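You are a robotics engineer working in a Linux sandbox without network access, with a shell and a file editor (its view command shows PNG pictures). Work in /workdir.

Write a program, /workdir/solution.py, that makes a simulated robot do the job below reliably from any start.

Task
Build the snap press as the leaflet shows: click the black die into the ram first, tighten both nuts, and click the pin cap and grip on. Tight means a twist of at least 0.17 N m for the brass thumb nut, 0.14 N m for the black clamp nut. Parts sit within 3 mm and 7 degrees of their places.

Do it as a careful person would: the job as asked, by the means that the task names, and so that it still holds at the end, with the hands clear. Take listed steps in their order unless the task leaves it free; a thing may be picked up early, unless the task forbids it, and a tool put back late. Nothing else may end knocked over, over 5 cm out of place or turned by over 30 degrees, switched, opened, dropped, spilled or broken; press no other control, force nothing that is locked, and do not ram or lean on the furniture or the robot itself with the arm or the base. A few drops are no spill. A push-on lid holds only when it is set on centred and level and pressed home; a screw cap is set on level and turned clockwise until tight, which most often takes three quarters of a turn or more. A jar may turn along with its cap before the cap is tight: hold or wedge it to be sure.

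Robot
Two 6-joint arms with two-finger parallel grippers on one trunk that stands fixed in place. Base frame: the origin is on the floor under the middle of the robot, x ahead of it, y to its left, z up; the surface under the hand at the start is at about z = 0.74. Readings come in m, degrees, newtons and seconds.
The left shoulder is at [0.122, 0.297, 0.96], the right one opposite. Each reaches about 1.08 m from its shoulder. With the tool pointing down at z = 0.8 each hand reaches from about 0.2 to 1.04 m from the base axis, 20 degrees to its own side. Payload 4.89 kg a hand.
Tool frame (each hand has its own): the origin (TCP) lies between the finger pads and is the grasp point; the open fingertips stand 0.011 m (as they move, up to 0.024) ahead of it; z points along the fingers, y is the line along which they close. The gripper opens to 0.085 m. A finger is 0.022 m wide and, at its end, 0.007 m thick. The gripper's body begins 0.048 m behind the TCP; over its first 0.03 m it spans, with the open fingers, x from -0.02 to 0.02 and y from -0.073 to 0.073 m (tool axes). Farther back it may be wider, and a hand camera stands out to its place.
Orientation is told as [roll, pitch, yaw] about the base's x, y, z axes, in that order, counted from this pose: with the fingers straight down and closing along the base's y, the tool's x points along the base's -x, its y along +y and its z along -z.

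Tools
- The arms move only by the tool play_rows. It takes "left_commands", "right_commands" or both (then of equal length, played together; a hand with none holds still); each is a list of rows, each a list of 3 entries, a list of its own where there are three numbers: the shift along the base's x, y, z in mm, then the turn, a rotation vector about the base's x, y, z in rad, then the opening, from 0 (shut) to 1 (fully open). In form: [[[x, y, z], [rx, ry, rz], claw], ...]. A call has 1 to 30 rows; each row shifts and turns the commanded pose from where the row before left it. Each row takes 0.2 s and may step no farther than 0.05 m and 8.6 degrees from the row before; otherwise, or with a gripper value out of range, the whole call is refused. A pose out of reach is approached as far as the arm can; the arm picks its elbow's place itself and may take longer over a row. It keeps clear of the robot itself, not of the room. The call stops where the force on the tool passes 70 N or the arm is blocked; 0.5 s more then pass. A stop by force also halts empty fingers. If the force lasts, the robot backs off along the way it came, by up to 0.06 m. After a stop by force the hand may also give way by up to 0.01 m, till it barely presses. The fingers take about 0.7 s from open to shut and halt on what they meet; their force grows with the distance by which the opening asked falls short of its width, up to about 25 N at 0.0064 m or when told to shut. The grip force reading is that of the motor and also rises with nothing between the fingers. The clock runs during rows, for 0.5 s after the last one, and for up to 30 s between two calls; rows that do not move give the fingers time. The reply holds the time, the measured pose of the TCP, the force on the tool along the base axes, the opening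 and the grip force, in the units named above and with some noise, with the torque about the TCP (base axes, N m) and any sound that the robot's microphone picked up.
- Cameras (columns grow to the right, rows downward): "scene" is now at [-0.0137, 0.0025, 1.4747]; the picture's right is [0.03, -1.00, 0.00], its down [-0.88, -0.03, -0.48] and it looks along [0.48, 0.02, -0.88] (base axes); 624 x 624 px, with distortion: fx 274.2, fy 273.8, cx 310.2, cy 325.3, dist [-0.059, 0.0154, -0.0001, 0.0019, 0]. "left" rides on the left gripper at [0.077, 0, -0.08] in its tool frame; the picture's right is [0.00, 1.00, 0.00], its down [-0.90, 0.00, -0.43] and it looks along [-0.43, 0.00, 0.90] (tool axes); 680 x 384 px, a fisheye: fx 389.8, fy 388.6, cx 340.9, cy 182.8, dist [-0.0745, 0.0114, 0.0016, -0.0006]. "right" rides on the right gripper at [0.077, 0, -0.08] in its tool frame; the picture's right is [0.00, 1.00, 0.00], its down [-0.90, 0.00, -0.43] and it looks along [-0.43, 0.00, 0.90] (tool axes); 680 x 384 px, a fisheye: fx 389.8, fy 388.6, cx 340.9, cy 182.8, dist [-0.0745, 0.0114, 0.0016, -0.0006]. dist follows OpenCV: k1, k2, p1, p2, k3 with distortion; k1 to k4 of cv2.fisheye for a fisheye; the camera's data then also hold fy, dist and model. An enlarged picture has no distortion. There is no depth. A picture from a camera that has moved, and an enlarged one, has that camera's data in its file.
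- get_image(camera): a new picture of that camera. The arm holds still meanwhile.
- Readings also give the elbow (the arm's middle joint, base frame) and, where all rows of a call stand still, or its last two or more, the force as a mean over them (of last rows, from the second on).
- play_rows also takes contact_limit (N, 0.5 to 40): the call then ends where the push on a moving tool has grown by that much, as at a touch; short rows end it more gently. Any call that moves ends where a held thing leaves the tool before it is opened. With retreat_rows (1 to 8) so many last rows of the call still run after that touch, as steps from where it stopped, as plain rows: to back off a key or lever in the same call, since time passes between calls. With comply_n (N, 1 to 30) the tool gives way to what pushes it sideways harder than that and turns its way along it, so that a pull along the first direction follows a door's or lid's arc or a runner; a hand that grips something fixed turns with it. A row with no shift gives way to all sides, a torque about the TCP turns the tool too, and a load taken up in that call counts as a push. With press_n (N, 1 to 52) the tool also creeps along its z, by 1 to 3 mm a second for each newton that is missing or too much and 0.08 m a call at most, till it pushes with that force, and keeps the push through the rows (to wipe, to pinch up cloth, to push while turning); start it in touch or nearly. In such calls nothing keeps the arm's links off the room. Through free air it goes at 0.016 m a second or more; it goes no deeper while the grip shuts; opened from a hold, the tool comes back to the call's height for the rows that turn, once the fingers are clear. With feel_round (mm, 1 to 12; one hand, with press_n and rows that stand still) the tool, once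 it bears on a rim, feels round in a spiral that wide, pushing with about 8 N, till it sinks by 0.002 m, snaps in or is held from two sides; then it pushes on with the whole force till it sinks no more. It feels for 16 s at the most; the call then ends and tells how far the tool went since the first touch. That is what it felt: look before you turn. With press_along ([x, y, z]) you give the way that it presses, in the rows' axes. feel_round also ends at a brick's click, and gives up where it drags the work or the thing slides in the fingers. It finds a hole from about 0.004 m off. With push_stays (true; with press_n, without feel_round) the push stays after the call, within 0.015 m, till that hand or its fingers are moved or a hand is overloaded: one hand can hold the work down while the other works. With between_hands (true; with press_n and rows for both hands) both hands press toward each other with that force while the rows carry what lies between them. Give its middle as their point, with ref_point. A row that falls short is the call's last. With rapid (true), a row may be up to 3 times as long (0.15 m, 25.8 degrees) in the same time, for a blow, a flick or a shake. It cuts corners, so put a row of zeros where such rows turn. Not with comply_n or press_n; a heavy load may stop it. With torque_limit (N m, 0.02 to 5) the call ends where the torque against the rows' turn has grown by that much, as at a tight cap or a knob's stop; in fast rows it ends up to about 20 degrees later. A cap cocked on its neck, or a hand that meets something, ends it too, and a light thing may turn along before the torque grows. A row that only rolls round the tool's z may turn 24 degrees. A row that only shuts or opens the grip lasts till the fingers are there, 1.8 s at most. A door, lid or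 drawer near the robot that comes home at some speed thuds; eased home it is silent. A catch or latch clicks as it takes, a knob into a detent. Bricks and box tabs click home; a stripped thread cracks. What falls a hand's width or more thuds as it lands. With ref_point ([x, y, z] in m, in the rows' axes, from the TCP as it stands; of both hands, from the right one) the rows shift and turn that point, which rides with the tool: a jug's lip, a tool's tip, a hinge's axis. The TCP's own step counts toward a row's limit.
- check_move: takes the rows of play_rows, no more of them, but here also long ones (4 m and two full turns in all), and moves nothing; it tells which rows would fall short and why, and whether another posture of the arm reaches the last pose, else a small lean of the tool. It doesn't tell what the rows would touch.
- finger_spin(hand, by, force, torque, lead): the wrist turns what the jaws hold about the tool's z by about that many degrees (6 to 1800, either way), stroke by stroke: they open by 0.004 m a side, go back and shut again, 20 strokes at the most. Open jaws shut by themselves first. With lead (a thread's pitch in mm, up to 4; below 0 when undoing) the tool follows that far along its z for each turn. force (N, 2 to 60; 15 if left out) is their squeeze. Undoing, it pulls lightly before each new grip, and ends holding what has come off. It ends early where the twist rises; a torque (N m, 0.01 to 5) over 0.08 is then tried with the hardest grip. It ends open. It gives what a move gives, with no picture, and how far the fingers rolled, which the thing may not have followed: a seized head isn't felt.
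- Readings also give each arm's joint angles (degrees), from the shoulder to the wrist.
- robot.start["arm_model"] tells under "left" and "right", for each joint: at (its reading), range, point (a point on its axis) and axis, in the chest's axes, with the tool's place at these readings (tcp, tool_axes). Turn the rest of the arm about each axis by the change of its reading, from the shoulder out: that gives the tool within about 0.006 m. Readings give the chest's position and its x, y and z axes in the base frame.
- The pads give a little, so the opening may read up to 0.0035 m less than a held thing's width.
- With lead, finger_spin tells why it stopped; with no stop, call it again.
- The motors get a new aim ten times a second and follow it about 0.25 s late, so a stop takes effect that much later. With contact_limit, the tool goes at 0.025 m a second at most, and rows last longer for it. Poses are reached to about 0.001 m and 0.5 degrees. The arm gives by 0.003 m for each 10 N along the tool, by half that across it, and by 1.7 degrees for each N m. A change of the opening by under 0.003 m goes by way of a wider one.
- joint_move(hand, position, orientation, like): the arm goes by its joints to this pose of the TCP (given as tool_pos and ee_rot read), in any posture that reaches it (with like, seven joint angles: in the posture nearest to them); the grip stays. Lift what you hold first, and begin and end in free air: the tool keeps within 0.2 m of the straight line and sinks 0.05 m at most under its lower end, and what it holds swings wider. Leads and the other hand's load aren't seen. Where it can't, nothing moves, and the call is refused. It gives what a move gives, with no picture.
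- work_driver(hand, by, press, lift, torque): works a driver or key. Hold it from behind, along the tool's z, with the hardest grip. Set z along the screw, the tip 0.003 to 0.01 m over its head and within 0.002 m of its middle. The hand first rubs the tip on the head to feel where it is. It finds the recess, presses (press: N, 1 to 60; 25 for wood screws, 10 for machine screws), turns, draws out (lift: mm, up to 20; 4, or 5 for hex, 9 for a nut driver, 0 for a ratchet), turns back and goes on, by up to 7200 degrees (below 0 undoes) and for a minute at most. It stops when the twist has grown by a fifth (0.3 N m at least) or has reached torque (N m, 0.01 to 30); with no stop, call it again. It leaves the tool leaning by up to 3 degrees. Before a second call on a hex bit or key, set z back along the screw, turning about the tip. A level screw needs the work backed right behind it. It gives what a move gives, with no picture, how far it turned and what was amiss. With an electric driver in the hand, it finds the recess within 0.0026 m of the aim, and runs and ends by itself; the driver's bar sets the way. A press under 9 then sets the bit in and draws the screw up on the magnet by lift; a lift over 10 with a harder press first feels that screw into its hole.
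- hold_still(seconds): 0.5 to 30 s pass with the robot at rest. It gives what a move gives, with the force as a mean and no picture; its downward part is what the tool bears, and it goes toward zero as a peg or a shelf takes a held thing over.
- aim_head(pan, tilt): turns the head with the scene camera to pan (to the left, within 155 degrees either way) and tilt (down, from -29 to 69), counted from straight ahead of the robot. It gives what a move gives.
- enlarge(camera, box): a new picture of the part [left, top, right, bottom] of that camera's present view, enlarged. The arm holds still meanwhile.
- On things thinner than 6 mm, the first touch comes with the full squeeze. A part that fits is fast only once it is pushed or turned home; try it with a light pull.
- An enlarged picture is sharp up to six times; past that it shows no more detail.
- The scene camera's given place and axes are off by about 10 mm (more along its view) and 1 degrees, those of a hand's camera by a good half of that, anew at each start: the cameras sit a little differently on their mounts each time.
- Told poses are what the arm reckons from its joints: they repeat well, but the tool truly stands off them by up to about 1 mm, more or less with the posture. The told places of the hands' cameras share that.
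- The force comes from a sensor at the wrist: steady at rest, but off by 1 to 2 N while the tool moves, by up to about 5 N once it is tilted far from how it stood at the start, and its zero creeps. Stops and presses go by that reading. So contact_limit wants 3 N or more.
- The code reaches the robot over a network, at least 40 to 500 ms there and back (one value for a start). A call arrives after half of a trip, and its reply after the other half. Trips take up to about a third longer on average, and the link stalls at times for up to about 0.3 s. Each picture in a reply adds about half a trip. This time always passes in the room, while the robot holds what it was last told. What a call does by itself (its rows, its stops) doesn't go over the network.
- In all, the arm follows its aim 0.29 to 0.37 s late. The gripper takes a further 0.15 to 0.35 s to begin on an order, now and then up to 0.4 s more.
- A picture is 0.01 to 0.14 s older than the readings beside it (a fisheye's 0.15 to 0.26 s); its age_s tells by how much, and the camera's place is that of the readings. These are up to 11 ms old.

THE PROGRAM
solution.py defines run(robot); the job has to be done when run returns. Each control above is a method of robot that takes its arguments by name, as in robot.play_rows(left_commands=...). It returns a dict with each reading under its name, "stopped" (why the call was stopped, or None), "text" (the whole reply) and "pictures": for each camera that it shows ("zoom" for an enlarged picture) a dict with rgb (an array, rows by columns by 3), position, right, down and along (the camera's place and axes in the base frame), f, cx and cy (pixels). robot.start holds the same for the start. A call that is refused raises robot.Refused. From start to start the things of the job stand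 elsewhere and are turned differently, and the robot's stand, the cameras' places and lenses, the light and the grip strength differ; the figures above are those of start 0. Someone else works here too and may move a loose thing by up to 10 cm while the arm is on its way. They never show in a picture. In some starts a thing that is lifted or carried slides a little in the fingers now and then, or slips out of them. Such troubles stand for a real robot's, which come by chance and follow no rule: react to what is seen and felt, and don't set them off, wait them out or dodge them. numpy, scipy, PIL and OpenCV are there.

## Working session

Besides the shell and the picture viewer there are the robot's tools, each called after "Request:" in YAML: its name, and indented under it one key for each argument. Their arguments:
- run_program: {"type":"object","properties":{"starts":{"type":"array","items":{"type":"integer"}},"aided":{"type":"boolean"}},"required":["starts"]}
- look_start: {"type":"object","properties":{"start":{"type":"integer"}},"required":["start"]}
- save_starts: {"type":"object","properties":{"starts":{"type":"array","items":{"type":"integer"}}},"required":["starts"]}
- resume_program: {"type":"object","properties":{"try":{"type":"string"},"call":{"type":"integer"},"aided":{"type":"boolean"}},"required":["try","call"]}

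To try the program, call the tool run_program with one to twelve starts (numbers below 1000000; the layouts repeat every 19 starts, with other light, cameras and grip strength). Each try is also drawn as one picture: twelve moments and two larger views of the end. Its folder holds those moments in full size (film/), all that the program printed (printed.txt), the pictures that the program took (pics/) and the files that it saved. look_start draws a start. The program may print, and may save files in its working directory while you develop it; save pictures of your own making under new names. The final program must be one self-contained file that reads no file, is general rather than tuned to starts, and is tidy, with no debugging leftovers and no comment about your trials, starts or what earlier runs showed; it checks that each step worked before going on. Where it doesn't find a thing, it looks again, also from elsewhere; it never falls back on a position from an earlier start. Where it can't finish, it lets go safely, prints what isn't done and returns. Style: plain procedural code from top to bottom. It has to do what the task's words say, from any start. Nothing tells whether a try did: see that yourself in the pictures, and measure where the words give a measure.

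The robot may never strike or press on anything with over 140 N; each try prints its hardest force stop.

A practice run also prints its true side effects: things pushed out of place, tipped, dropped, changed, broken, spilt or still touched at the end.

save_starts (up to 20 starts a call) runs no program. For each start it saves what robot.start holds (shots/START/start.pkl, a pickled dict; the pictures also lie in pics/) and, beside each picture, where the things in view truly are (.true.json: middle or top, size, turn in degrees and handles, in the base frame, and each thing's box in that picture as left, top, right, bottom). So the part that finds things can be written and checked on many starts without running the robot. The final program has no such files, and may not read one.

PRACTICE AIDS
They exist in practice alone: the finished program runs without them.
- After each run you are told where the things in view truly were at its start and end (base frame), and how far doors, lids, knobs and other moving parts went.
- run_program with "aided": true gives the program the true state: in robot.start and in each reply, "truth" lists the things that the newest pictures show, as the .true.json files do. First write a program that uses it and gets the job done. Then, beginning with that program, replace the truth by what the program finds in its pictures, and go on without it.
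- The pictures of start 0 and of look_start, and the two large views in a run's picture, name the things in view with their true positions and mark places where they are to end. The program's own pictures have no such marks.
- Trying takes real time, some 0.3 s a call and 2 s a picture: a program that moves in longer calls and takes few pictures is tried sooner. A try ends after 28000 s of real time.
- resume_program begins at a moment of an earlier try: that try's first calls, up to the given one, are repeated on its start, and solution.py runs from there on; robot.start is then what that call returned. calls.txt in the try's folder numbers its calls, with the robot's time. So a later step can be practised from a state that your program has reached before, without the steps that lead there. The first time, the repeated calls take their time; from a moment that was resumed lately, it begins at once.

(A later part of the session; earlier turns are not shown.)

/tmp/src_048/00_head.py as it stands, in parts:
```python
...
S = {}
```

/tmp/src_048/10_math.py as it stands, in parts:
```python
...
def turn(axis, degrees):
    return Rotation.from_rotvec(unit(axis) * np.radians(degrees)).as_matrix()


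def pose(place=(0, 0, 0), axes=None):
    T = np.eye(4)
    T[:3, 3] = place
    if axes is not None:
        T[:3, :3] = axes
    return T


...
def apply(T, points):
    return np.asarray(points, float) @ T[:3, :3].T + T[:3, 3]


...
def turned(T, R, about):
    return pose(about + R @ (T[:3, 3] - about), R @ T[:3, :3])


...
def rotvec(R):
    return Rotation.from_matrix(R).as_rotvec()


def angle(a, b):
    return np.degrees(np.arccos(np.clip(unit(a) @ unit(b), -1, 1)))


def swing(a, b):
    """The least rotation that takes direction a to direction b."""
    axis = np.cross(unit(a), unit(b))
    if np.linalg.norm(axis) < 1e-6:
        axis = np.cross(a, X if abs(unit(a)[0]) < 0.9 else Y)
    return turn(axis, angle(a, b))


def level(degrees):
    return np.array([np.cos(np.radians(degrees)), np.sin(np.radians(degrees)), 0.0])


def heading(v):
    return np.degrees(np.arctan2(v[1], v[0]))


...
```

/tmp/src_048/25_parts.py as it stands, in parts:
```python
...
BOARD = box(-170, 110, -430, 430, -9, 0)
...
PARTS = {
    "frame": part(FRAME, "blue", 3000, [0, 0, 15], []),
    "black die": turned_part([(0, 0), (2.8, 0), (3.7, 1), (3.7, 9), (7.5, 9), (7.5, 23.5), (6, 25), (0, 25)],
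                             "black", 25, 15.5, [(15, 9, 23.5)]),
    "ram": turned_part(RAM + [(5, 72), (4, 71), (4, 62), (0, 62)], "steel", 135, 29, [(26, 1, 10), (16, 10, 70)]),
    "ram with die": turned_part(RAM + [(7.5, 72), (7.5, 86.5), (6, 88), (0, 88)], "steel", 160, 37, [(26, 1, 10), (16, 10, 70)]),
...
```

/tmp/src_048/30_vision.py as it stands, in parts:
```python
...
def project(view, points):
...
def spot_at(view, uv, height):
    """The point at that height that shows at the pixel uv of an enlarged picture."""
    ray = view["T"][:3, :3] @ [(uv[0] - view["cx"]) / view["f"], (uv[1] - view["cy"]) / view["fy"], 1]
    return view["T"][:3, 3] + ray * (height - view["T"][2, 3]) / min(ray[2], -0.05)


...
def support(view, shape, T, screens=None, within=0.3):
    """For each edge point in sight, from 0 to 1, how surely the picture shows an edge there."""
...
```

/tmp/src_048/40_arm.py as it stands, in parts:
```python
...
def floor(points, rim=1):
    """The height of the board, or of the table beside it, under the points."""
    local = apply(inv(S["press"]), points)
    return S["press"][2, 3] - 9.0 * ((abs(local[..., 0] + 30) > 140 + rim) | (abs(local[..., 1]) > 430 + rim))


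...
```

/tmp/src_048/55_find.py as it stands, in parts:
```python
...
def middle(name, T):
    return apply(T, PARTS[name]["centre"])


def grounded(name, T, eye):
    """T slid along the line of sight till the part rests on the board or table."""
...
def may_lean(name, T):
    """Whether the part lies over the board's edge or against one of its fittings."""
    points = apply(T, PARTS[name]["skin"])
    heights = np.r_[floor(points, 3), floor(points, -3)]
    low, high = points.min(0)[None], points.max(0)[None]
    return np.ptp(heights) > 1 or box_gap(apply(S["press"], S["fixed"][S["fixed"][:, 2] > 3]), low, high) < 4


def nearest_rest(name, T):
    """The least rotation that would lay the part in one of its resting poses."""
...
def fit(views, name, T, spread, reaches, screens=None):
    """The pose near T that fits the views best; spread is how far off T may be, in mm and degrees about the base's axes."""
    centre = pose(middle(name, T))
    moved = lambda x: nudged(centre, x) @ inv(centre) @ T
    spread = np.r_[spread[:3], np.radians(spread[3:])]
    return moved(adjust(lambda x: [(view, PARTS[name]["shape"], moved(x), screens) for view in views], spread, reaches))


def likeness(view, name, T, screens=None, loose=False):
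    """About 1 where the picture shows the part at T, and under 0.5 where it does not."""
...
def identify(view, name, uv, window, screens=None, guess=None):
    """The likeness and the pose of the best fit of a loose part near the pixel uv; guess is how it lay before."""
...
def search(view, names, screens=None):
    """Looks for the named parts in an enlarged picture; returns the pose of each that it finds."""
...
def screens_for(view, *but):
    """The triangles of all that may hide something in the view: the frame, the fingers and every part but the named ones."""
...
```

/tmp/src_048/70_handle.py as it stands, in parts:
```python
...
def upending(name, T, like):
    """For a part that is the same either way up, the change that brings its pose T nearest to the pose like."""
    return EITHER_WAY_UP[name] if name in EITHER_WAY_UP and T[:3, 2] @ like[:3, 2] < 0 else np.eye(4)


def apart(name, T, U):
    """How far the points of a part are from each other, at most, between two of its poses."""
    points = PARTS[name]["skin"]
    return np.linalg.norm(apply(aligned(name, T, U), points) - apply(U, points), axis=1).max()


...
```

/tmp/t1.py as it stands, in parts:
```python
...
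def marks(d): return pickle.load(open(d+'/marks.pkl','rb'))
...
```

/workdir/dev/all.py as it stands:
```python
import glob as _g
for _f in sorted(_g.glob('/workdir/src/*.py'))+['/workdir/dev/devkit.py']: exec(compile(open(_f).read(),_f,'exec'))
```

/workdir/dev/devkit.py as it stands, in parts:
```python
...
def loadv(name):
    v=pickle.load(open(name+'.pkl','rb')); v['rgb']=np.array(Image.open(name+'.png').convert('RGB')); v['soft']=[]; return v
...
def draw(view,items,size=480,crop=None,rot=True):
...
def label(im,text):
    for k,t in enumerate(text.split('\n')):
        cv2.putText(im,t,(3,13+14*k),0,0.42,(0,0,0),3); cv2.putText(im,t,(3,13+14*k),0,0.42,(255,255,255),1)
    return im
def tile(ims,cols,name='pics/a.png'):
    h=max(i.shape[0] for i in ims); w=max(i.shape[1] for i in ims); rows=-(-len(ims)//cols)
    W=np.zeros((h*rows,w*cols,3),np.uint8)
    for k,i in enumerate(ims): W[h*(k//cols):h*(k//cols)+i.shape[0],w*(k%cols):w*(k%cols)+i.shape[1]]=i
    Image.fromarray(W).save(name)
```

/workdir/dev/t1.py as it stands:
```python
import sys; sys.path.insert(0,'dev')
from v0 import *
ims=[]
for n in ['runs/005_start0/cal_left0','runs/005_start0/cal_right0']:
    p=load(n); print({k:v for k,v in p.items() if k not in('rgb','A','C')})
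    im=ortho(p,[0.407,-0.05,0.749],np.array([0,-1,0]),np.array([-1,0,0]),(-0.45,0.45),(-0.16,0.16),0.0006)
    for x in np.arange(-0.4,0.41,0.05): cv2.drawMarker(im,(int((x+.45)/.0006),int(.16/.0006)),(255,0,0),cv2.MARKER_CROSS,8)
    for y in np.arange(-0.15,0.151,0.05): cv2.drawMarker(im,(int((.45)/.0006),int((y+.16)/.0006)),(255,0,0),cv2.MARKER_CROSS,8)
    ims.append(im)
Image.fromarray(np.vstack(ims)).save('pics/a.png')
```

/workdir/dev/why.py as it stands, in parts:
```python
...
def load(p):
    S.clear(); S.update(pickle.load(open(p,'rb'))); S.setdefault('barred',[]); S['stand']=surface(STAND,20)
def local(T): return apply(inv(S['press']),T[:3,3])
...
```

```bash
cd /workdir && cat dev/show.py; sed -n 140,179p runs/048_start117/log.txt | sed 's/  */ /g' | cut -c1-230; grep -h "sight lever" runs/04[678]*/log.txt | sed 's/  */ /g' | cut -c1-130 | awk '!/ s 0.[12]/' | head -50; python3 dev/show.py runs/048_start117 100 103 110 113 116
```

```text
exec(open('dev/all.py').read())
import sys
d=sys.argv[1]; ids=[int(a) for a in sys.argv[2:]]; M=pickle.load(open(d+'/marks.pkl','rb')); ims=[]
if ids: M=[m for i in ids for m in ([m for m in M if m[0]==i] or [(i,None,None,'')])]
M=M[-18:]; size=520 if len(M)<=3 else 390 if len(M)<=8 else 260
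for i,n,T,t in M:
    v=loadv(f'{d}/v{i}'); ims.append(label(draw(v,[(FRAME if n=='frame' else PARTS[n]['shape'],T)] if n else [],size,None),f'v{i} {n} {t}'))
tile(ims,min(len(ims),1560//size))
 [524 1167s] plan lever (1.4, [('left', 15), ('left', 16)]) 0.2s
 [530 1185s] loose lever v78 l 1.04 moved 1.8 [-0.27 1.29 -0.1 ] at [ 57.11 311.58 7.83] tilt 0.0
 [536 1194s] in hand lever v79 l 1.12 mid [-20.82 -1.07 29.74] d [-0.3 -1.07 0.11] [-0.05 0.04 -0.29] op 12.0 Fz -1.8 tool [ 0.45 -0.02 -0.27]
 [536 1194s] vantage lever [70.12 44.81 35.03] tool z [ 0.28 -0. -0.96] x [-0.96 0. -0.28]
 [539 1199s] in hand lever v80 l 1.15 mid [-20.99 -1.09 29.8 ] d [-0.17 -0.02 0.06] [-0.02 -0.03 0.06] op 12.0 Fz -1.6 tool [-0.46 0.07 -0.33]
 [540 1199s] sight head v81 s 0.87 n 124 d seat [0.21 0.23 0.02] [ 0. 0. -0.12]
 [543 1202s] in hand lever v82 l 1.19 mid [-21.36 -1.03 29.27] d [-0.37 0.06 -0.52] [-0.03 -0.62 -0. ] op 12.0 Fz -2.1 tool [ 0.09 -0.06 -0.17]
 [548 1211s] play_rows left {'contact_limit': 4} at [-122.98 0.23 180.14] F [ 0.1 0.2 -2. ] M [0.15 0.11 0.14] op 12.0 {}
 [549 1214s] play_rows left {'contact_limit': 8} at [-105.08 0.98 180.34] F [ 0.4 -0.7 -2. ] M [0.11 0.15 0.04] op 12.0 {}
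 [553 1221s] fit head v83 [-48.1 -0.81 73.1 ] d [-0.05 -0.14 -0.28] [-0.02 -0.15 -0.01]
 [553 1221s] fit lever v83 [-11.42 -0.87 158.36] d [ 0.09 0.02 -1.16] [-0.01 0.57 -0. ]
 [555 1224s] fit head v84 [-48.02 -0.81 73.02] d [ 0.08 -0. -0.09] [-0.02 -0.01 -0.03]
 [555 1224s] fit lever v84 [-11.04 -0.91 153.92] d [-0.23 -0.03 -0.94] [ 0.01 0.23 -0.02]
 [557 1226s] fit head v85 [-48.01 -0.83 72.97] d [ 0.01 -0.02 -0.05] [-0.03 -0.03 0. ]
 [557 1226s] fit lever v85 [-11.79 -0.87 155.42] d [ 0.25 -0.02 0.09] [ 0.01 -0.03 -0.02]
 [557 1226s] plan pin (7.1, [('right', 5), ('right', 15)]) 5.6s
 [562 1243s] NOWAY right [ -97.71 -128.81 101.02] [-0.08 -0.04 -1. ]
 [562 1243s] plan pin (7.3, [('right', 35), ('right', 45)]) 5.4s
 [565 1254s] loose pin v86 l 1.06 moved 1.4 [ 0.01 0.97 -0.03] at [-149.3 -156.83 3.49] tilt 80.3
 [571 1262s] in hand pin v87 l 0.84 mid [ 8.44 -1.19 27.77] d [ 0.59 -1.19 0.07] [-0.01 0.35 0.02] op 20.0 Fz -1.6 tool [-0.16 -0.01 -0.06]
 [571 1262s] vantage pin [0. 0. 0.] tool z [ 0. 0.7 -0.71] x [0. 0.71 0.7 ]
 [575 1271s] in hand pin v88 l 0.76 mid [ 8.46 -0.39 27.73] d [ 0.02 0.8 -0.04] [-0.5 0.13 0.48] op 20.0 Fz 1.2 tool [ 0.22 1.45 -0.02]
 [576 1271s] sight head v89 s 0.77 n 183 d seat [-0.49 0.81 0.03] [-0.03 -0. -0.2 ]
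 [581 1286s] push short -0.4 calls 2 aside [-0.1 0. 0.67] load [-2.71 -4.69 1.07]
 [582 1287s] slid pin True off [-0.27 0.26 0.89] origin [-12.36 24.41 155.62] load [-1.14 -1.47 0.33]
 [585 1292s] == 11 pin the lever to the head True
 [585 1292s] plan cap (4.2, [('left', 45), ('left', 45)]) 0.3s
 [588 1296s] loose cap v90 l 1.32 moved 0.7 [-0.54 0.42 -0.03] at [ 6.69 166.8 0.08] tilt 0.0
 [594 1304s] in hand cap v91 l 1.04 mid [-7.59 -1.13 18.19] d [-0.36 -1.13 -0.7 ] [ 0.03 -0.37 0.02] op 20.0 Fz -0.8 tool [ 0.91 -0.06 0.42]
 [594 1304s] vantage cap [45. -0.15 35. ] tool z [-0. -0.7 -0.71] x [ 0. 0.71 -0.7 ]
 [598 1314s] in hand cap v92 l 1.32 mid [-7.57 -1.03 17.83] d [ 0.03 0.11 -0.36] [0.04 0.07 0.02] op 20.0 Fz -0.6 tool [-1.22 0.73 0.15]
 [599 1314s] sight head v93 s 0.60 n 228 d seat [-0.53 -0.27 0.04] [0. 0.01 0.18]
 [602 1317s] in hand cap v94 l 1.32 mid [-7.62 -0.88 17.63] d [-0.06 0.15 -0.2 ] [0.04 0.06 0.02] op 20.0 Fz -0.1 tool [-0.54 0.27 0.22]
 [607 1327s] play_rows left {'contact_limit': 10} at [-11.48 40.94 162.54] F [ 0.3 0.2 -0.3] M [ 0.05 0.06 -0.03] op 20.0 {'stopped': 'stopped in row 15 (left hand): the force on the to'}
 [613 1335s] push short -0.7 calls 7 aside [0.19 0. 0.86] load [ 0.42 11.72 0.65]
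 [616 1339s] slid cap True off [-0.09 0.27 1.74] origin [-12.78 14.16 156.52] load [-0.65 2.06 -2.87]
 [622 1346s] play_rows right {} at [-12.29 -40.86 169.74] F [ 1.8 -8.1 -0.4] M [-0.27 0.13 0.06] op 19.5 {'heard': 'snap'}
 [631 1358s] confirm cap v95 s 0.94 n 128 [-12.45 14.78 155.98] off seat [0.22 0.89 1.37] tilt 1.1 yaw -83.7
 [632 1358s] confirm pin v96 s 0.86 n 138 [-11.75 23.72 155.6 ] off seat [ 0.98 -0.16 0.57] tilt 0.4 yaw 32.4
 [633 1360s] == 12 click the cap on the pin True
 [634 1350s] sight lever v102 s 0.70 n 208 d seat [ 0.37 -1.8 0.8 ] [-0.03 1.01 1.01]
 [638 1500s] sight lever v102 s 0.74 n 162 d seat [ 0.24 -0.28 0.91] [0.01 0.86 0.26]
 [621 1264s] sight lever v100 s 0.75 n 154 d seat [0.08 0.09 0.9 ] [-0.01 0.77 0.14]
 [603 1264s] sight lever v96 s 0.73 n 174 d seat [-0.05 0.57 0.78] [ 0.02 0.35 -0.04]
 [1127 2060s] sight lever v128 s 0.78 n 140 d seat [ 0.25 -1.49 0.24] [0.03 0.44 0.63]
 [596 1294s] sight lever v96 s 0.77 n 147 d seat [-0.08 -1.94 0.93] [-0.01 0.59 1.18]
 [644 1359s] sight lever v110 s 0.74 n 150 d seat [ 0.09 -0.62 1.07] [-0.01 0.74 0.1 ]
 [691 1530s] sight lever v117 s 0.80 n 85 d seat [-0.19 -0.57 1.79] [-0. 1.44 0.42]
 [653 1506s] sight lever v105 s 0.72 n 169 d seat [0.05 0.73 0.36] [ 0.02 0.42 -0.34]
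 [689 1566s] sight lever v114 s 0.75 n 168 d seat [ 0.12 -0.48 1.24] [-0.02 0.94 0.67]
 [679 1380s] sight lever v134 s 0.73 n 154 d seat [0.04 0.46 0.94] [ 0.01 0.45 -0.22]
 [606 1245s] sight lever v94 s 0.75 n 172 d seat [ 0.06 -1.03 0.36] [ 0.02 -0.02 1.11]
 [657 1503s] sight lever v107 s 0.70 n 180 d seat [-0.11 1.41 0.75] [0. 0.37 0.12]
 [638 1473s] sight lever v102 s 0.78 n 164 d seat [-0.14 1.12 0.4 ] [-0.01 0.22 -0.18]
 [593 1214s] sight lever v95 s 0.74 n 165 d seat [-0.14 -0.02 -0.83] [ 0.02 0.01 -0.24]
 [797 1550s] sight lever v140 s 0.72 n 166 d seat [0.07 0.07 1.02] [-0.02 0.89 -0.55]
 [753 1617s] sight lever v137 s 0.81 n 164 d seat [ 0.03 -0.52 -0.23] [-0.02 0.35 1.16]
 [724 1436s] sight lever v110 s 0.75 n 172 d seat [0.14 0.97 1.4 ] [-0.05 1.68 0.25]
 [665 1515s] sight lever v114 s 0.79 n 81 d seat [-0.19 0.47 0.56] [0. 0.44 0.27]
 [654 1342s] sight lever v103 s 0.77 n 138 d seat [ 0.03 -0.94 0.49] [0. 0.39 0.75]
 [614 1373s] sight lever v97 s 0.73 n 135 d seat [0.03 0.4 1.05] [-0.01 0.84 0.02]
 [1260 2288s] sight lever v150 s 0.30 n 131 d seat [-0.31 -1.37 -1.73] [-0. -1.18 1.42]
 [1777 3061s] sight lever v194 s 0.07 n 93 d seat [-0.05 1.29 -0.42] [-0. -0.33 -1.12]
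 [1826 3137s] sight lever v200 s 0.08 n 87 d seat [0.17 1.26 0.31] [-0. 0.25 -1.06]
 [1851 3174s] sight lever v202 s 0.09 n 89 d seat [0.23 1.51 0.43] [-0. 0.35 -1.21]
 [1896 3243s] sight lever v208 s 0.09 n 87 d seat [0.32 1.8 0.53] [-0. 0.45 -1.52]
 [1991 3394s] sight lever v218 s 0.08 n 94 d seat [-0.64 1.46 -3.21] [-0.01 -2.66 -1.08]
 [2035 3462s] sight lever v224 s 0.09 n 89 d seat [ 0.26 1.17 -0.04] [-0. -0.08 -0.97]
 [2055 3491s] sight lever v226 s 0.08 n 90 d seat [ 0.14 1.13 -0.54] [-0. -0.46 -1.02]
 [2110 3574s] sight lever v234 s 0.07 n 87 d seat [0.32 0.98 0.4 ] [ 0. 0.34 -0.8 ]
 [650 1460s] sight lever v115 s 0.65 n 125 d seat [0.08 1.09 0.37] [-0. 0.34 -0.44]
 [661 1396s] sight lever v105 s 0.76 n 130 d seat [-0.11 -0.72 0.77] [0.01 0.54 0.61]
 [632 1574s] sight lever v96 s 0.76 n 132 d seat [ 0.05 -0.81 1.22] [-0.02 0.73 0.81]
 [619 1291s] sight lever v100 s 0.75 n 127 d seat [-0.06 0.21 0.72] [0.01 0.4 0.09]
 [622 1438s] sight lever v100 s 0.79 n 134 d seat [-0.1 -0.86 0.43] [-0.02 0.4 1.05]
 [609 1270s] sight lever v95 s 0.77 n 123 d seat [ 0.1 -2.2 1.19] [0.01 1.02 1.45]
```

View /workdir/pics/a.png

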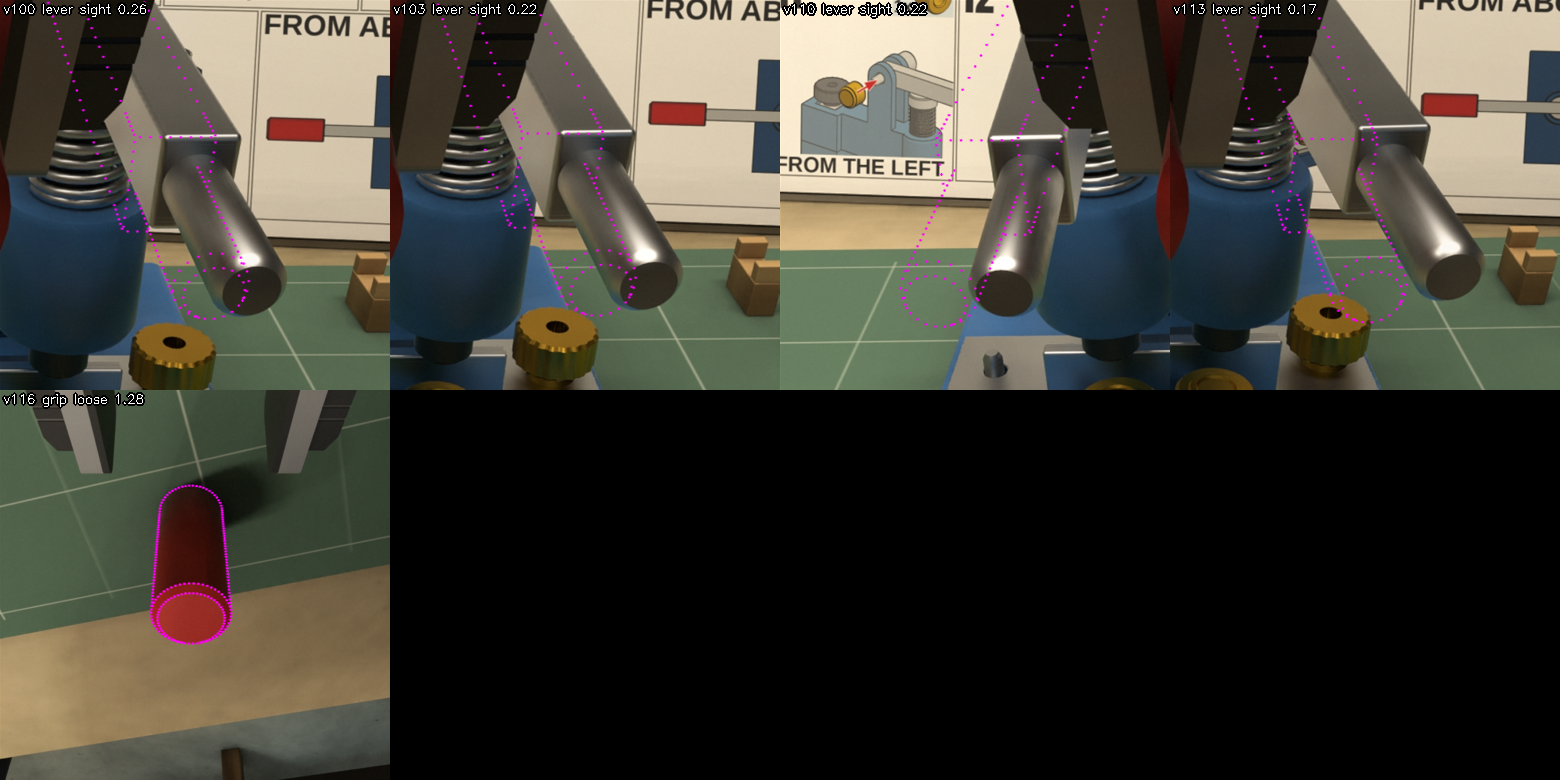

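```bash
cd /workdir && sed 's/  */ /g' runs/048_start114/log.txt | grep -v "^ File\|^Trace\|^ \^" | cut -c1-200 | sed -n 14,45p; cat > /tmp/a.py <<'E'
exec(open('/workdir/dev/why.py').read())
d='runs/048_start114'
load(d+'/step2.state'); T0=S['at']['edge guide']; print(local(T0),T0[:3,:3])
load(d+'/trouble102.state'); T1=S['at']['edge guide']; print(local(T1),T1[:3,:3])
ims=[]
for i in (27,28,29):
    try: v=loadv(f'{d}/v{i}')
    except Exception as e: print(e); continue
    ims.append(label(draw(v,[(PARTS['edge guide']['shape'],T1),(PARTS['edge guide']['shape'],T0)],520),f'v{i}'))
tile(ims,3)
E
python3 /tmp/a.py; ls runs/048_start114 runs/048_start114/film | head -100 | tr '\n' ' '
```

```text
 [78 156s] loose brass die v22 l 1.30 moved 2.1 [-2.15 0.03 0.01] at [-75.19 415.29 0.01] tilt 0.0
 [84 165s] in hand brass die v23 l 1.13 mid [-6.44 1.56 22.29] d [0.06 1.56 0.13] [ 0.09 0.18 -0.03] op 22.0 Fz -0.3 tool [-0.11 -0.21 -0. ]
 [84 165s] vantage brass die [0. 0. 0.] tool z [-0.18 0.18 -0.97] x [-0.68 0.69 0.25]
 [87 172s] in hand brass die v24 l 1.14 mid [-6.39 1.66 22.34] d [0.05 0.1 0.05] [0.1 0.15 0.01] op 22.0 Fz -0.1 tool [0.29 0.22 0.4 ]
 [88 172s] sight frame v25 s 0.63 n 126 d seat [ 0.73 -0.02 -0.01] [-0.01 -0. 0. ]
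 [92 182s] play_rows left {'contact_limit': 10} at [-50.46 -0.75 56.5 ] F [1.75 0.24 5.32] M [0.04 0.11 0.06] op 21.7 {}
 [92 182s] push short -0.6 calls 1 aside [ 0.46 0.05 -0. ] load [0.51 1.35 5.15]
 [94 185s] slid brass die True off [ 0.75 -0.12 -0.51] origin [-48.52 -0.13 17.48] load [0.05 0.96 0.54]
 [97 188s] confirm brass die v26 s 0.87 n 204 [-48.89 0.23 17.75] off seat [ 1.05 0.24 -0.25] tilt 0.2 yaw -44.8
 [98 190s] == 2 put the brass die in the anvil True
 [98 190s] plan edge guide (2.6, [('left', 21), ('left', 30)]) 0.1s
 [102 195s] loose edge guide v28 l 0.84 moved 125.8 [-23.21 18.46 7.05] at [-218.08 323.45 11.95] tilt 152.8
 [102 195s] plan edge guide None 5.1s
 [102 195s] ROOM edge guide [-218.08 323.45 11.95]
TROUBLE 102 no hand can take the edge guide to its place
 try: action(); return True
 ~~~~~~^^
 ("lay the edge guide over the studs", lambda: put_on("edge guide")),
 ~~~~~~^^^^^^^^^^^^^^
 hand = install(name, lambda *place: slide_in(*place, push))
 hand, W = bring(name, goals or (lambda: seat_stations(name)))
 ~~~~~^^^^^^^^^^^^^^^^^^^^^^^^^^^^^^^^^^^^^^^^^^^^^^
 make_room(name, hands)
 ~~~~~~~~~^^^^^^^^^^^^^
 note('ROOM',n,local(S['at'][n])); dump('room%d'%LOG['calls']); return _make_room(n,h)
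 ~~~~~~~~~~^^^^^
 raise RuntimeError(f"no hand can take the {name} to its place")
RuntimeError: no hand can take the edge guide to its place
 [104 207s] plan edge guide None 4.0s
 [104 207s] ROOM edge guide [-218.08 323.45 11.95]
TROUBLE 104 no hand can take the edge guide to its place
 try: action(); return True
[-193.27  302.7    -3.18] [[-0.92 -0.35 -0.17]
 [ 0.35 -0.94  0.01]
 [-0.16 -0.05  0.99]]
[-218.08  323.45   11.95] [[-0.62  0.66  0.42]
 [ 0.65  0.73 -0.19]
 [-0.43  0.16 -0.89]]
[Errno 2] No such file or directory: 'runs/048_start114/v29.pkl'
runs/048_start114: calls.txt film film.png log.txt marks.pkl pics printed.txt room102.state room104.state solution.py step0.state step1.state step2.state step3.state trouble102.state trouble104.state v1.pkl v1.png v10.pkl v10.png v11.pkl v11.png v12.pkl v12.png v13.pkl v13.png v14.pkl v14.png v15.pkl v15.png v16.pkl v16.png v17.pkl v17.png v18.pkl v18.png v19.pkl v19.png v2.pkl v2.png v20.pkl v20.png v21.pkl v21.png v22.pkl v22.png v23.pkl v23.png v24.pkl v24.png v25.pkl v25.png v26.pkl v26.png v27.pkl v27.png v28.pkl v28.png v3.pkl v3.png v4.pkl v4.png v5.pkl v5.png v6.pkl v6.png v7.pkl v7.png v8.pkl v8.png v9.pkl v9.png  runs/048_start114/film: 00_0s.png 01_12s.png 02_42s.png 03_55s.png 04_71s.png 05_92s.png 06_105s.png 07_124s.png 08_139s.png 09_163s.png 10_195s.png 11_216s.png 
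```

View /workdir/pics/a.png

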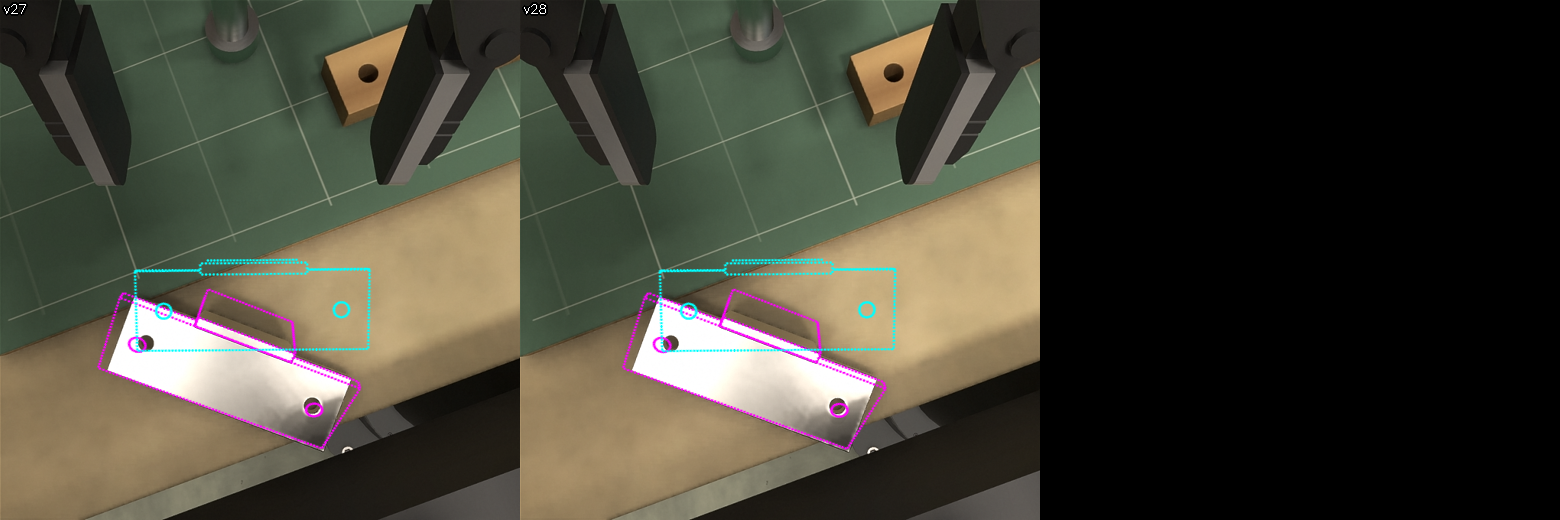

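```bash
cd /workdir && cat > /tmp/a.py <<'E'
exec(open('/workdir/dev/why.py').read())
d='runs/048_start114'
load(d+'/trouble102.state'); n='edge guide'; T1=S['at'][n]
print(PARTS[n]['rests'])
v=loadv(d+'/v28'); sc=screens_for(v,n)
_fl=fit_loose; _scan=scan
def fit_loose(view,name,T,lean,screens):
    r=_fl(view,name,T,lean,screens); print('  from',local(T),'tilt %.0f yaw %.0f'%(angle(T[:3,2],Z),heading(T[:3,0])),'lean',lean,'-> %.2f'%r[0],local(r[1]),'tilt %.0f yaw %.0f'%(angle(r[1][:3,2],Z),heading(r[1][:3,0]))); return r
def scan(*a):
    r=_scan(*a); print([(round(float(s),2),round(angle(T[:3,2],Z)),round(heading(T[:3,0]))) for s,T,_ in r[:24]]); return r
del S['at'][n]
print(search(v,[n],sc))
for yaw in (139,-41):
  T=grounded(n,pose([221,273,745],turn(Z,yaw)),v['T'][:3,3]); fit_loose(v,n,T,0.2,sc); fit_loose(v,n,T,7,sc)
E
python3 /tmp/a.py
```

```text
[array([-0., -0., -1.]), array([0.52, 0.  , 0.85]), array([-1., -0., -0.])]
[(0.67, 90, 0), (0.65, 90, 8), (0.6, 90, -16), (0.6, 90, -8), (0.59, 148, -4), (0.58, 90, -48), (0.58, 0, 176), (0.57, 148, -172), (0.57, 148, -20), (0.57, 148, -12), (0.56, 148, 180), (0.55, 0, -176), (0.55, 148, 156), (0.55, 90, -24), (0.55, 148, 4), (0.55, 90, -56), (0.55, 0, 152), (0.54, 90, -176), (0.54, 148, 12), (0.54, 90, -64), (0.53, 148, -28), (0.53, 0, 168), (0.53, 0, 160), (0.53, 148, 172)]
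  from [-246.18  249.2    14.6 ] tilt 90 yaw 0 lean 0.2 -> 0.27 [-241.83  248.26   14.61] tilt 90 yaw -164
  from [-274.44  242.45    4.94] tilt 148 yaw -4 lean 0.2 -> 0.08 [-276.69  241.66    4.96] tilt 149 yaw 2
  from [-237.76  272.99   14.6 ] tilt 90 yaw -48 lean 0.2 -> 0.26 [-239.89  272.69   14.6 ] tilt 90 yaw -44
  from [-279.73  237.18   -8.98] tilt 0 yaw 176 lean 0.2 -> -0.06 [-283.02  238.25   -8.98] tilt 0 yaw 171
  from [-254.08  276.8     4.94] tilt 148 yaw -172 lean 0.2 -> 0.51 [-255.36  281.61    4.95] tilt 148 yaw 180
[(0.94, 0, 136), (0.93, 0, 144), (0.88, 148, 140), (0.82, 0, -40), (0.8, 148, -36), (0.79, 148, -44), (0.77, 0, 128), (0.77, 148, 132), (0.75, 148, 148), (0.74, 90, -48), (0.74, 90, -176), (0.73, 90, 176), (0.73, 90, 152), (0.73, 0, -32), (0.71, 0, 152), (0.71, 148, -28), (0.71, 90, 8), (0.71, 90, -40), (0.71, 0, -48), (0.7, 90, -8), (0.7, 90, 0), (0.7, 90, -24), (0.69, 90, -168), (0.68, 90, -16)]
  from [-215.92  322.13    0.  ] tilt 0 yaw 136 lean 7 -> 0.74 [-217.39  323.91    0.17] tilt 7 yaw 140
  from [-217.78  323.29    4.94] tilt 148 yaw 140 lean 7 -> 0.76 [-218.08  323.45   11.95] tilt 153 yaw 134
  from [-215.43  322.99   -0.  ] tilt 0 yaw -40 lean 7 -> 0.35 [-213.95  322.87   12.12] tilt 12 yaw -39
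  from [-215.46  318.19    4.94] tilt 148 yaw -36 lean 7 -> 0.69 [-217.5   320.01   10.25] tilt 144 yaw -38
  from [-214.64  298.33   14.6 ] tilt 90 yaw -48 lean 0.2 -> 0.43 [-215.09  298.86   14.61] tilt 90 yaw 133
  from [-218.08  322.87   12.75] tilt 155 yaw 131 lean 7 -> 0.68 [-214.45  323.69   15.31] tilt 161 yaw 135
  from [-217.53  323.14   13.24] tilt 165 yaw 135 lean 7 -> 0.69 [-214.39  323.81   15.15] tilt 161 yaw 135
  from [-217.61  323.73   12.39] tilt 158 yaw 139 lean 7 -> 0.67 [-220.63  320.95   11.31] tilt 155 yaw 135
  from [-218.09  323.86   11.05] tilt 146 yaw 139 lean 7 -> 0.67 [-220.49  321.11   11.29] tilt 155 yaw 135
  from [-218.39  323.63   10.56] tilt 141 yaw 131 lean 7 -> 0.72 [-217.39  323.75   13.77] tilt 151 yaw 132
  from [-218.47  323.23   11.41] tilt 145 yaw 128 lean 7 -> 0.73 [-217.46  323.79   13.31] tilt 151 yaw 133
{'edge guide': array([[ -0.62,   0.66,   0.42, 221.47],
       [  0.65,   0.73,  -0.19, 275.23],
       [ -0.43,   0.16,  -0.89, 761.95],
       [  0.  ,   0.  ,   0.  ,   1.  ]])}
  from [-218.54  321.22   -5.  ] tilt 0 yaw 139 lean 0.2 -> 0.82 [-218.25  324.89   -5.28] tilt 0 yaw 139
  from [-218.54  321.22   -5.  ] tilt 0 yaw 139 lean 7 -> 0.75 [-217.07  323.17   -1.93] tilt 8 yaw 138
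  from [-218.54  321.22   -5.  ] tilt 0 yaw -41 lean 0.2 -> 0.81 [-217.14  323.89   -5.25] tilt 0 yaw -40
  from [-218.54  321.22   -5.  ] tilt 0 yaw -41 lean 7 -> 0.67 [-217.33  324.03   -1.92] tilt 16 yaw -41
```

```bash
cd /workdir && cat > /tmp/a.py <<'E'
exec(open('/workdir/dev/why.py').read())
d='runs/048_start114'
load(d+'/trouble102.state'); n='edge guide'; T1=S['at'][n]
v=loadv(d+'/v28'); sc=screens_for(v,n)
del S['at'][n]
out=[]
T=grounded(n,pose([221,273,745],turn(Z,139)),v['T'][:3,3])
for a in range(0,360,45):
  for t in (5,10):
    U=turned(T,turn(level(a),t),middle(n,T))
    for lean in (2,7):
        s,V=fit_loose(v,n,U,lean,sc); out.append((s,V,a,t,lean))
    V=fit([v],n,U,[5,5,5,7,7,7],(5,4,3,2,1,.7,.5),sc); out.append((likeness(v,n,V,sc,True),V,a,t,'free'))
out.sort(key=lambda o:-o[0]); ims=[]
for s,V,a,t,lean in out[:8]:
    print('%.2f'%s,local(V),V[:3,2],a,t,lean,'support %.2f'%support(v,PARTS[n]['shape'],V,sc,.45).mean())
for s,V,*_ in out[:2]+[(0,T1)]: ims.append(label(draw(v,[(PARTS[n]['shape'],V),(BOARD,S['press'])],520,1.2),'%.2f'%s))
tile(ims,3)
E
python3 /tmp/a.py
```

```text
1.11 [-217.64  323.76   -6.14] [-0.11  0.01  0.99] 270 5 free support 0.76
1.11 [-217.64  323.76   -6.14] [-0.11  0.01  0.99] 270 10 free support 0.76
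1.11 [-217.63  323.78   -6.14] [-0.11  0.01  0.99] 225 5 free support 0.76
1.11 [-217.63  323.77   -6.14] [-0.11  0.01  0.99] 225 10 free support 0.76
1.10 [-217.61  323.82   -6.18] [-0.11  0.01  0.99] 180 5 free support 0.76
1.10 [-217.6   323.83   -6.18] [-0.1   0.01  0.99] 180 10 free support 0.76
1.01 [-217.39  323.85   -5.36] [-0.09  0.03  1.  ] 180 5 2 support 0.71
0.98 [-217.35  324.26   -5.37] [-0.05  0.07  1.  ] 135 5 2 support 0.68
```

View /workdir/pics/a.png

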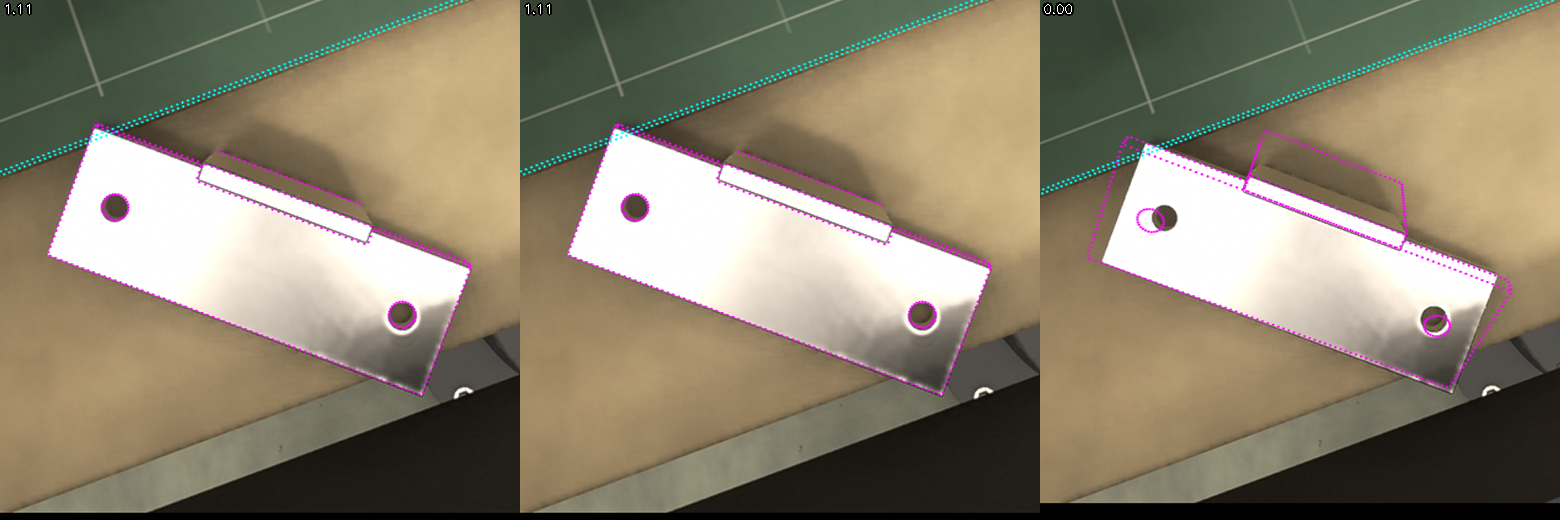

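```bash
cd /workdir && ls /tmp/*.py; cat /tmp/t1.py; echo ------; cat /tmp/t2.py; ls shots | tr '\n' ' '
```

```text
/tmp/a.py
/tmp/b.py
/tmp/c.py
/tmp/d1.py
/tmp/d2.py
/tmp/d3.py
/tmp/e.py
/tmp/e1.py
/tmp/e2.py
/tmp/e3.py
/tmp/e4.py
/tmp/e5.py
/tmp/ed1.py
/tmp/ed2.py
/tmp/m.py
/tmp/t1.py
/tmp/t2.py
/tmp/t3.py
/tmp/y.py
exec(open('/workdir/dev/why.py').read())
def marks(d): return pickle.load(open(d+'/marks.pkl','rb'))
ims=[]
def test_loose(d,state,i,guess_from=None):
    load(d+'/'+state); M=marks(d); _,n,T,t=[m for m in M if m[0]==i][0]; v=loadv(f'{d}/v{i}')
    if guess_from is not None: T=guess_from(M)
    S['held']=dict.fromkeys(HANDS); S['at'].pop(n,None); S['reading'][v['camera']+'_opening']=0.04
    sc=screens_for(v,n); t0=time.time(); s,U=identify(v,n,project(v,middle(n,T)),8+0.15*PARTS[n]['size'],sc,T)
    print(d,i,n,t,'->%.2f'%s,'apart %.1f'%apart(n,U,T),'tilt %.1f'%angle(U[:3,2],Z),'%.1fs'%(time.time()-t0)); ims.append(label(draw(v,[(PARTS[n]['shape'],U)],500,1.2),f'v{i} {n} {s:.2f}'))
test_loose('runs/047_start4','step5.state',57)
def g(M):
    T=[m for m in M if m[0]==76][0][2]; U=[m for m in M if m[0]==77][0][2]
    return grounded('lever',shifted(T,(-25)*Z),middle('lever',T)+Z)
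test_loose('runs/047_start8','step10.state',77,g)
test_loose('runs/047_start8','step10.state',78)
tile(ims,3)
------
exec(open('/workdir/dev/why.py').read())
import glob
full=PARTS['lever']['shape']
def thinned(k):
    p=full['point']; long=(abs(full['tangent'][:,0])>0.99)&(p[:,0]>4)&(p[:,0]<116)
    keep=~long|((p[:,0]//1.6).astype(int)%k==0)
    return {key:v if key=='tri' else v[keep] for key,v in full.items()}
for d in sorted(glob.glob('runs/04[67]_start*')):
    if not os.path.exists(d+'/step10.state'): continue
    M=pickle.load(open(d+'/marks.pkl','rb'))
    for i,n,T,t in M:
        if n=='lever' and t.startswith('loose'):
            load(d+'/step10.state'); v=loadv(f'{d}/v{i}'); S['held']=dict.fromkeys(HANDS); S['at']={}; S['reading'][v['camera']+'_opening']=0.03
            if local(T)[2]>19: continue
            sc=screens_for(v,n); out=[]
            for k in (1,4):
                PARTS['lever']['shape']=thinned(k)
                a=fit_loose(v,n,T,0.2,sc)[0]
                R=turned(T,turn(Z,180),apply(T,[72,0,0]))
                b=max(fit_loose(v,n,shifted(R,s*R[:3,0]),0.2,sc)[0] for s in (-6,0,6))
                out.append('%.2f / %.2f (%+.2f)'%(a,b,a-b))
            print(d[5:],i,t,'up %.0f'%abs(T[2,2]),*out)
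0 1 10 11 12 13 14 15 16 17 18 2 3 4 5 6 7 8 9 
```

```bash
cd /workdir && cat > /tmp/t4.py <<'E'
exec(open('/workdir/dev/why.py').read())
import glob,sys
variant=sys.argv[1]
if variant!='old': exec(open('/tmp/var_%s.py'%variant).read())
tot=bad=0; ts=[]; sc_=[]
for d in sorted(glob.glob('runs/04[5678]_start*')):
    if not os.path.exists(d+'/step0.state'): continue
    M=pickle.load(open(d+'/marks.pkl','rb')); load(d+'/step0.state'); seen=[]
    for i,n,T,t in M:
        if not t.startswith('loose') or not may_lean(n,T) or n in('lever','pin') and local(T)[2]>12 or (float(t.split()[1])<0.9 and d[-3:]!='114'): continue
        pts=apply(T,PARTS[n]['skin'])
        if (pts[:,2]-floor(pts,3)).min()>4 or abs(local(T)[1])<70 or any(a==n and apart(n,U,T)<3 for a,U in seen): continue
        seen.append((n,T)); v=loadv(f'{d}/v{i}')
        if v['camera']=='scene': continue
        S['at']={}; S['reading'][v['camera']+'_opening']=(max(h[0] for h in PARTS[n]['holds'])+14)/1000
        sc=screens_for(v,n); t0=time.time(); s,U=identify(v,n,project(v,middle(n,T))+[3,-4],8+0.15*PARTS[n]['size'],sc); ts.append(time.time()-t0)
        U=U@upending(n,U,T); a=apart(n,U,T); tot+=1; bad+=a>4; sc_.append(s)
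        if a>2.5 or s<0.9: print(d[5:],i,n,t,'->%.2f'%s,'apart %.1f'%a,'tilt %.1f -> %.1f'%(angle(T[:3,2],Z),angle(U[:3,2],Z)),flush=True)
print(variant,tot,'bad',bad,'time %.1f max %.1f'%(np.mean(ts),max(ts)),'mean score %.3f'%np.mean(sc_))
E
cat > /tmp/var_a.py <<'E'
def fit_loose(view, name, T, lean, screens):
    coarse = max(PARTS[name]["size"] / 11, 2)
    for reaches in ((coarse, coarse, coarse * 0.6), (coarse * 0.6, 1, 0.8, 0.6)):
        T = fit([view], name, T, [5, 5, 0.3 + 0.01 * lean * PARTS[name]["size"], lean, lean, 10], reaches, screens)
        T = grounded(name, T, view["T"][:3, 3])
    tilt = np.degrees(np.linalg.norm(rotvec(nearest_rest(name, T))))
    return likeness(view, name, T, screens, True) - min(tilt, 10) * 0.008, T
E
(OMP_NUM_THREADS=1 timeout 560 python3 /tmp/t4.py old > /tmp/o1.txt 2>&1 &) ; OMP_NUM_THREADS=1 timeout 560 python3 /tmp/t4.py a > /tmp/o2.txt 2>&1; sleep 8; cat /tmp/o1.txt /tmp/o2.txt
```

```text
046_start0 28 edge guide loose 1.14 ->0.93 apart 5.8 tilt 8.5 -> 8.8
046_start1 41 head loose 1.19 ->0.70 apart 9.1 tilt 5.9 -> 12.2
046_start2 37 head loose 1.19 ->1.01 apart 4.5 tilt 8.7 -> 9.6
047_start8 27 edge guide loose 1.15 ->1.07 apart 4.3 tilt 0.0 -> 3.4
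047_start8 89 lever loose 1.16 ->0.62 apart 26.2 tilt 2.2 -> 88.6
047_start9 40 edge guide loose 1.17 ->1.03 apart 2.9 tilt 8.2 -> 6.7
048_start114 28 edge guide loose 0.84 ->0.85 apart 112.0 tilt 152.8 -> 4.7
048_start115 47 head loose 1.22 ->0.55 apart 157.0 tilt 5.9 -> 6.7
048_start116 37 head loose 1.17 ->0.78 apart 11.3 tilt 8.7 -> 6.7
048_start125 37 head loose 1.13 ->1.12 apart 3.2 tilt 0.1 -> 1.3
old 71 bad 8 time 0.3 max 0.8 mean score 1.087
046_start1 41 head loose 1.19 ->0.52 apart 149.8 tilt 5.9 -> 3.0
046_start7 50 head loose 1.15 ->0.70 apart 9.8 tilt 7.8 -> 2.6
047_start8 89 lever loose 1.16 ->0.66 apart 19.8 tilt 2.2 -> 7.6
048_start114 28 edge guide loose 0.84 ->0.86 apart 112.7 tilt 152.8 -> 6.3
048_start115 47 head loose 1.22 ->0.52 apart 112.1 tilt 5.9 -> 143.3
048_start116 37 head loose 1.17 ->0.79 apart 12.6 tilt 8.7 -> 5.9
a 71 bad 6 time 0.3 max 0.8 mean score 1.085
```

```bash
cd /workdir && cat > /tmp/var_b.py <<'E'
def tipped(name, T):
    """T tipped as the part would lie where it reaches over the board's edge."""
    points, centre = apply(T, PARTS[name]["skin"]), middle(name, T)
    if np.ptp(floor(points)) < 1:
        return T
    faces = ConvexHull(points - np.outer(floor(points), Z)).equations
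    faces = faces[faces[:, 2] < -0.8]
    under = faces[np.argmin((faces[:, :2] @ centre[:2] + faces[:, 3]) / faces[:, 2])]
    return turned(T, swing(under[:3], -Z), centre)

def fit_loose(view, name, T, lean, screens):
    coarse = max(PARTS[name]["size"] / 11, 2)
    for reaches in ((coarse, coarse, coarse * 0.6), (coarse * 0.6, 1, 0.8, 0.6)):
        T = fit([view], name, T, [5, 5, 0.3 + 0.01 * lean * PARTS[name]["size"], lean, lean, 10], reaches, screens)
        T = grounded(name, T, view["T"][:3, 3])
    tilt = np.degrees(np.linalg.norm(rotvec(nearest_rest(name, T))))
    return likeness(view, name, T, screens, True) - min(tilt, 10) * 0.008, T

def identify(view, name, uv, window, screens=None, guess=None):
    """The likeness and the pose of the best fit of a loose part near the pixel uv; guess is how it lay before."""
    info, eye = PARTS[name], view["T"][:3, 3]
    centred = lambda R, at: grounded(name, pose(spot_at(view, at, S["press"][2, 3]) - R @ info["centre"], R), eye)
    laid = lambda T: T if info["spins"] else grounded(name, tipped(name, T), eye)
    kinds = [[laid(centred(turn(Z, yaw) @ swing(down, -Z), uv)) for yaw in
              ([0] if info["spins"] and abs(down[2]) > 0.99 else range(0, 360, 12 if info["spins"] else 8))] for down in info["rests"]]
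    if info["spins"] and any(may_lean(name, T) for kind in kinds for T in kind[::6]):
        kinds.append([centred(turn(Z, yaw) @ turn(Y, tilt), uv) for tilt in (20, 42, 65, 115, 140) for yaw in range(0, 360, 24)])
    kind_of = {id(T): k for k, kind in enumerate(kinds) for T in kind}
    ranked = scan(view, info["shape"], info["colour"], info["cloud"], sum(kinds, []), middle(name, kinds[0][0]), info["size"], window)
    tried, fits = [], [(-1, kinds[0][0])]
    for rough, T, slide in ranked:
        kind, axes = kind_of[id(T)], T[:3, 2:3] if info["spins"] else T[:3, :3]
        alike = [other for k, other in tried if k == kind]
        if rough > ranked[0][0] - 0.2 and len(alike) < 3 - (len(tried) > 4) * 2 and all(np.abs(axes - other).max() > 0.3 for other in alike):
            tried.append((kind, axes))
            T = centred(T[:3, :3], uv + slide)
            fits.append(fit_loose(view, name, T, 15 if kind == len(info["rests"]) else 7 if may_lean(name, T) else 0.2, screens))
    if guess is not None:
        fits += [fit_loose(view, name, guess, lean, screens) for lean in (0.2, 7)]
    worth = lambda f: f[0] + 0.08 * (guess is not None and apart(name, f[1], guess) < 8)
    for score, T in sorted(fits, key=worth)[-2:]:
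        if not info["spins"] and 0.45 < score and max(map(worth, fits)) < 1.05 and may_lean(name, T):
            flat = turned(T, nearest_rest(name, T), middle(name, T))
            starts = [laid(flat)] + [turned(T, turn(level(yaw), 12), middle(name, T)) for yaw in range(0, 360, 60)]
            fits += [fit_loose(view, name, start, 7, screens) for start in starts]
    return max(fits, key=worth)
E
sed 's/        T = grounded(name, T, view\["T"\]\[:3, 3\])/    T = grounded(name, T, view["T"][:3, 3])/' /tmp/var_b.py > /tmp/var_c.py; diff /tmp/var_b.py /tmp/var_c.py
(OMP_NUM_THREADS=1 timeout 560 python3 /tmp/t4.py b > /tmp/o1.txt 2>&1 &) ; OMP_NUM_THREADS=1 timeout 560 python3 /tmp/t4.py c > /tmp/o2.txt 2>&1; sleep 5; cat /tmp/o1.txt /tmp/o2.txt
```

```text
15c15
<         T = grounded(name, T, view["T"][:3, 3])
---
>     T = grounded(name, T, view["T"][:3, 3])
047_start8 89 lever loose 1.16 ->0.66 apart 19.8 tilt 2.2 -> 7.6
048_start114 28 edge guide loose 0.84 ->0.88 apart 112.7 tilt 152.8 -> 6.2
b 71 bad 2 time 0.5 max 1.4 mean score 1.112
047_start8 89 lever loose 1.16 ->0.64 apart 26.9 tilt 2.2 -> 90.6
048_start114 28 edge guide loose 0.84 ->0.89 apart 112.7 tilt 152.8 -> 6.2
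c 71 bad 2 time 0.5 max 1.4 mean score 1.112
```

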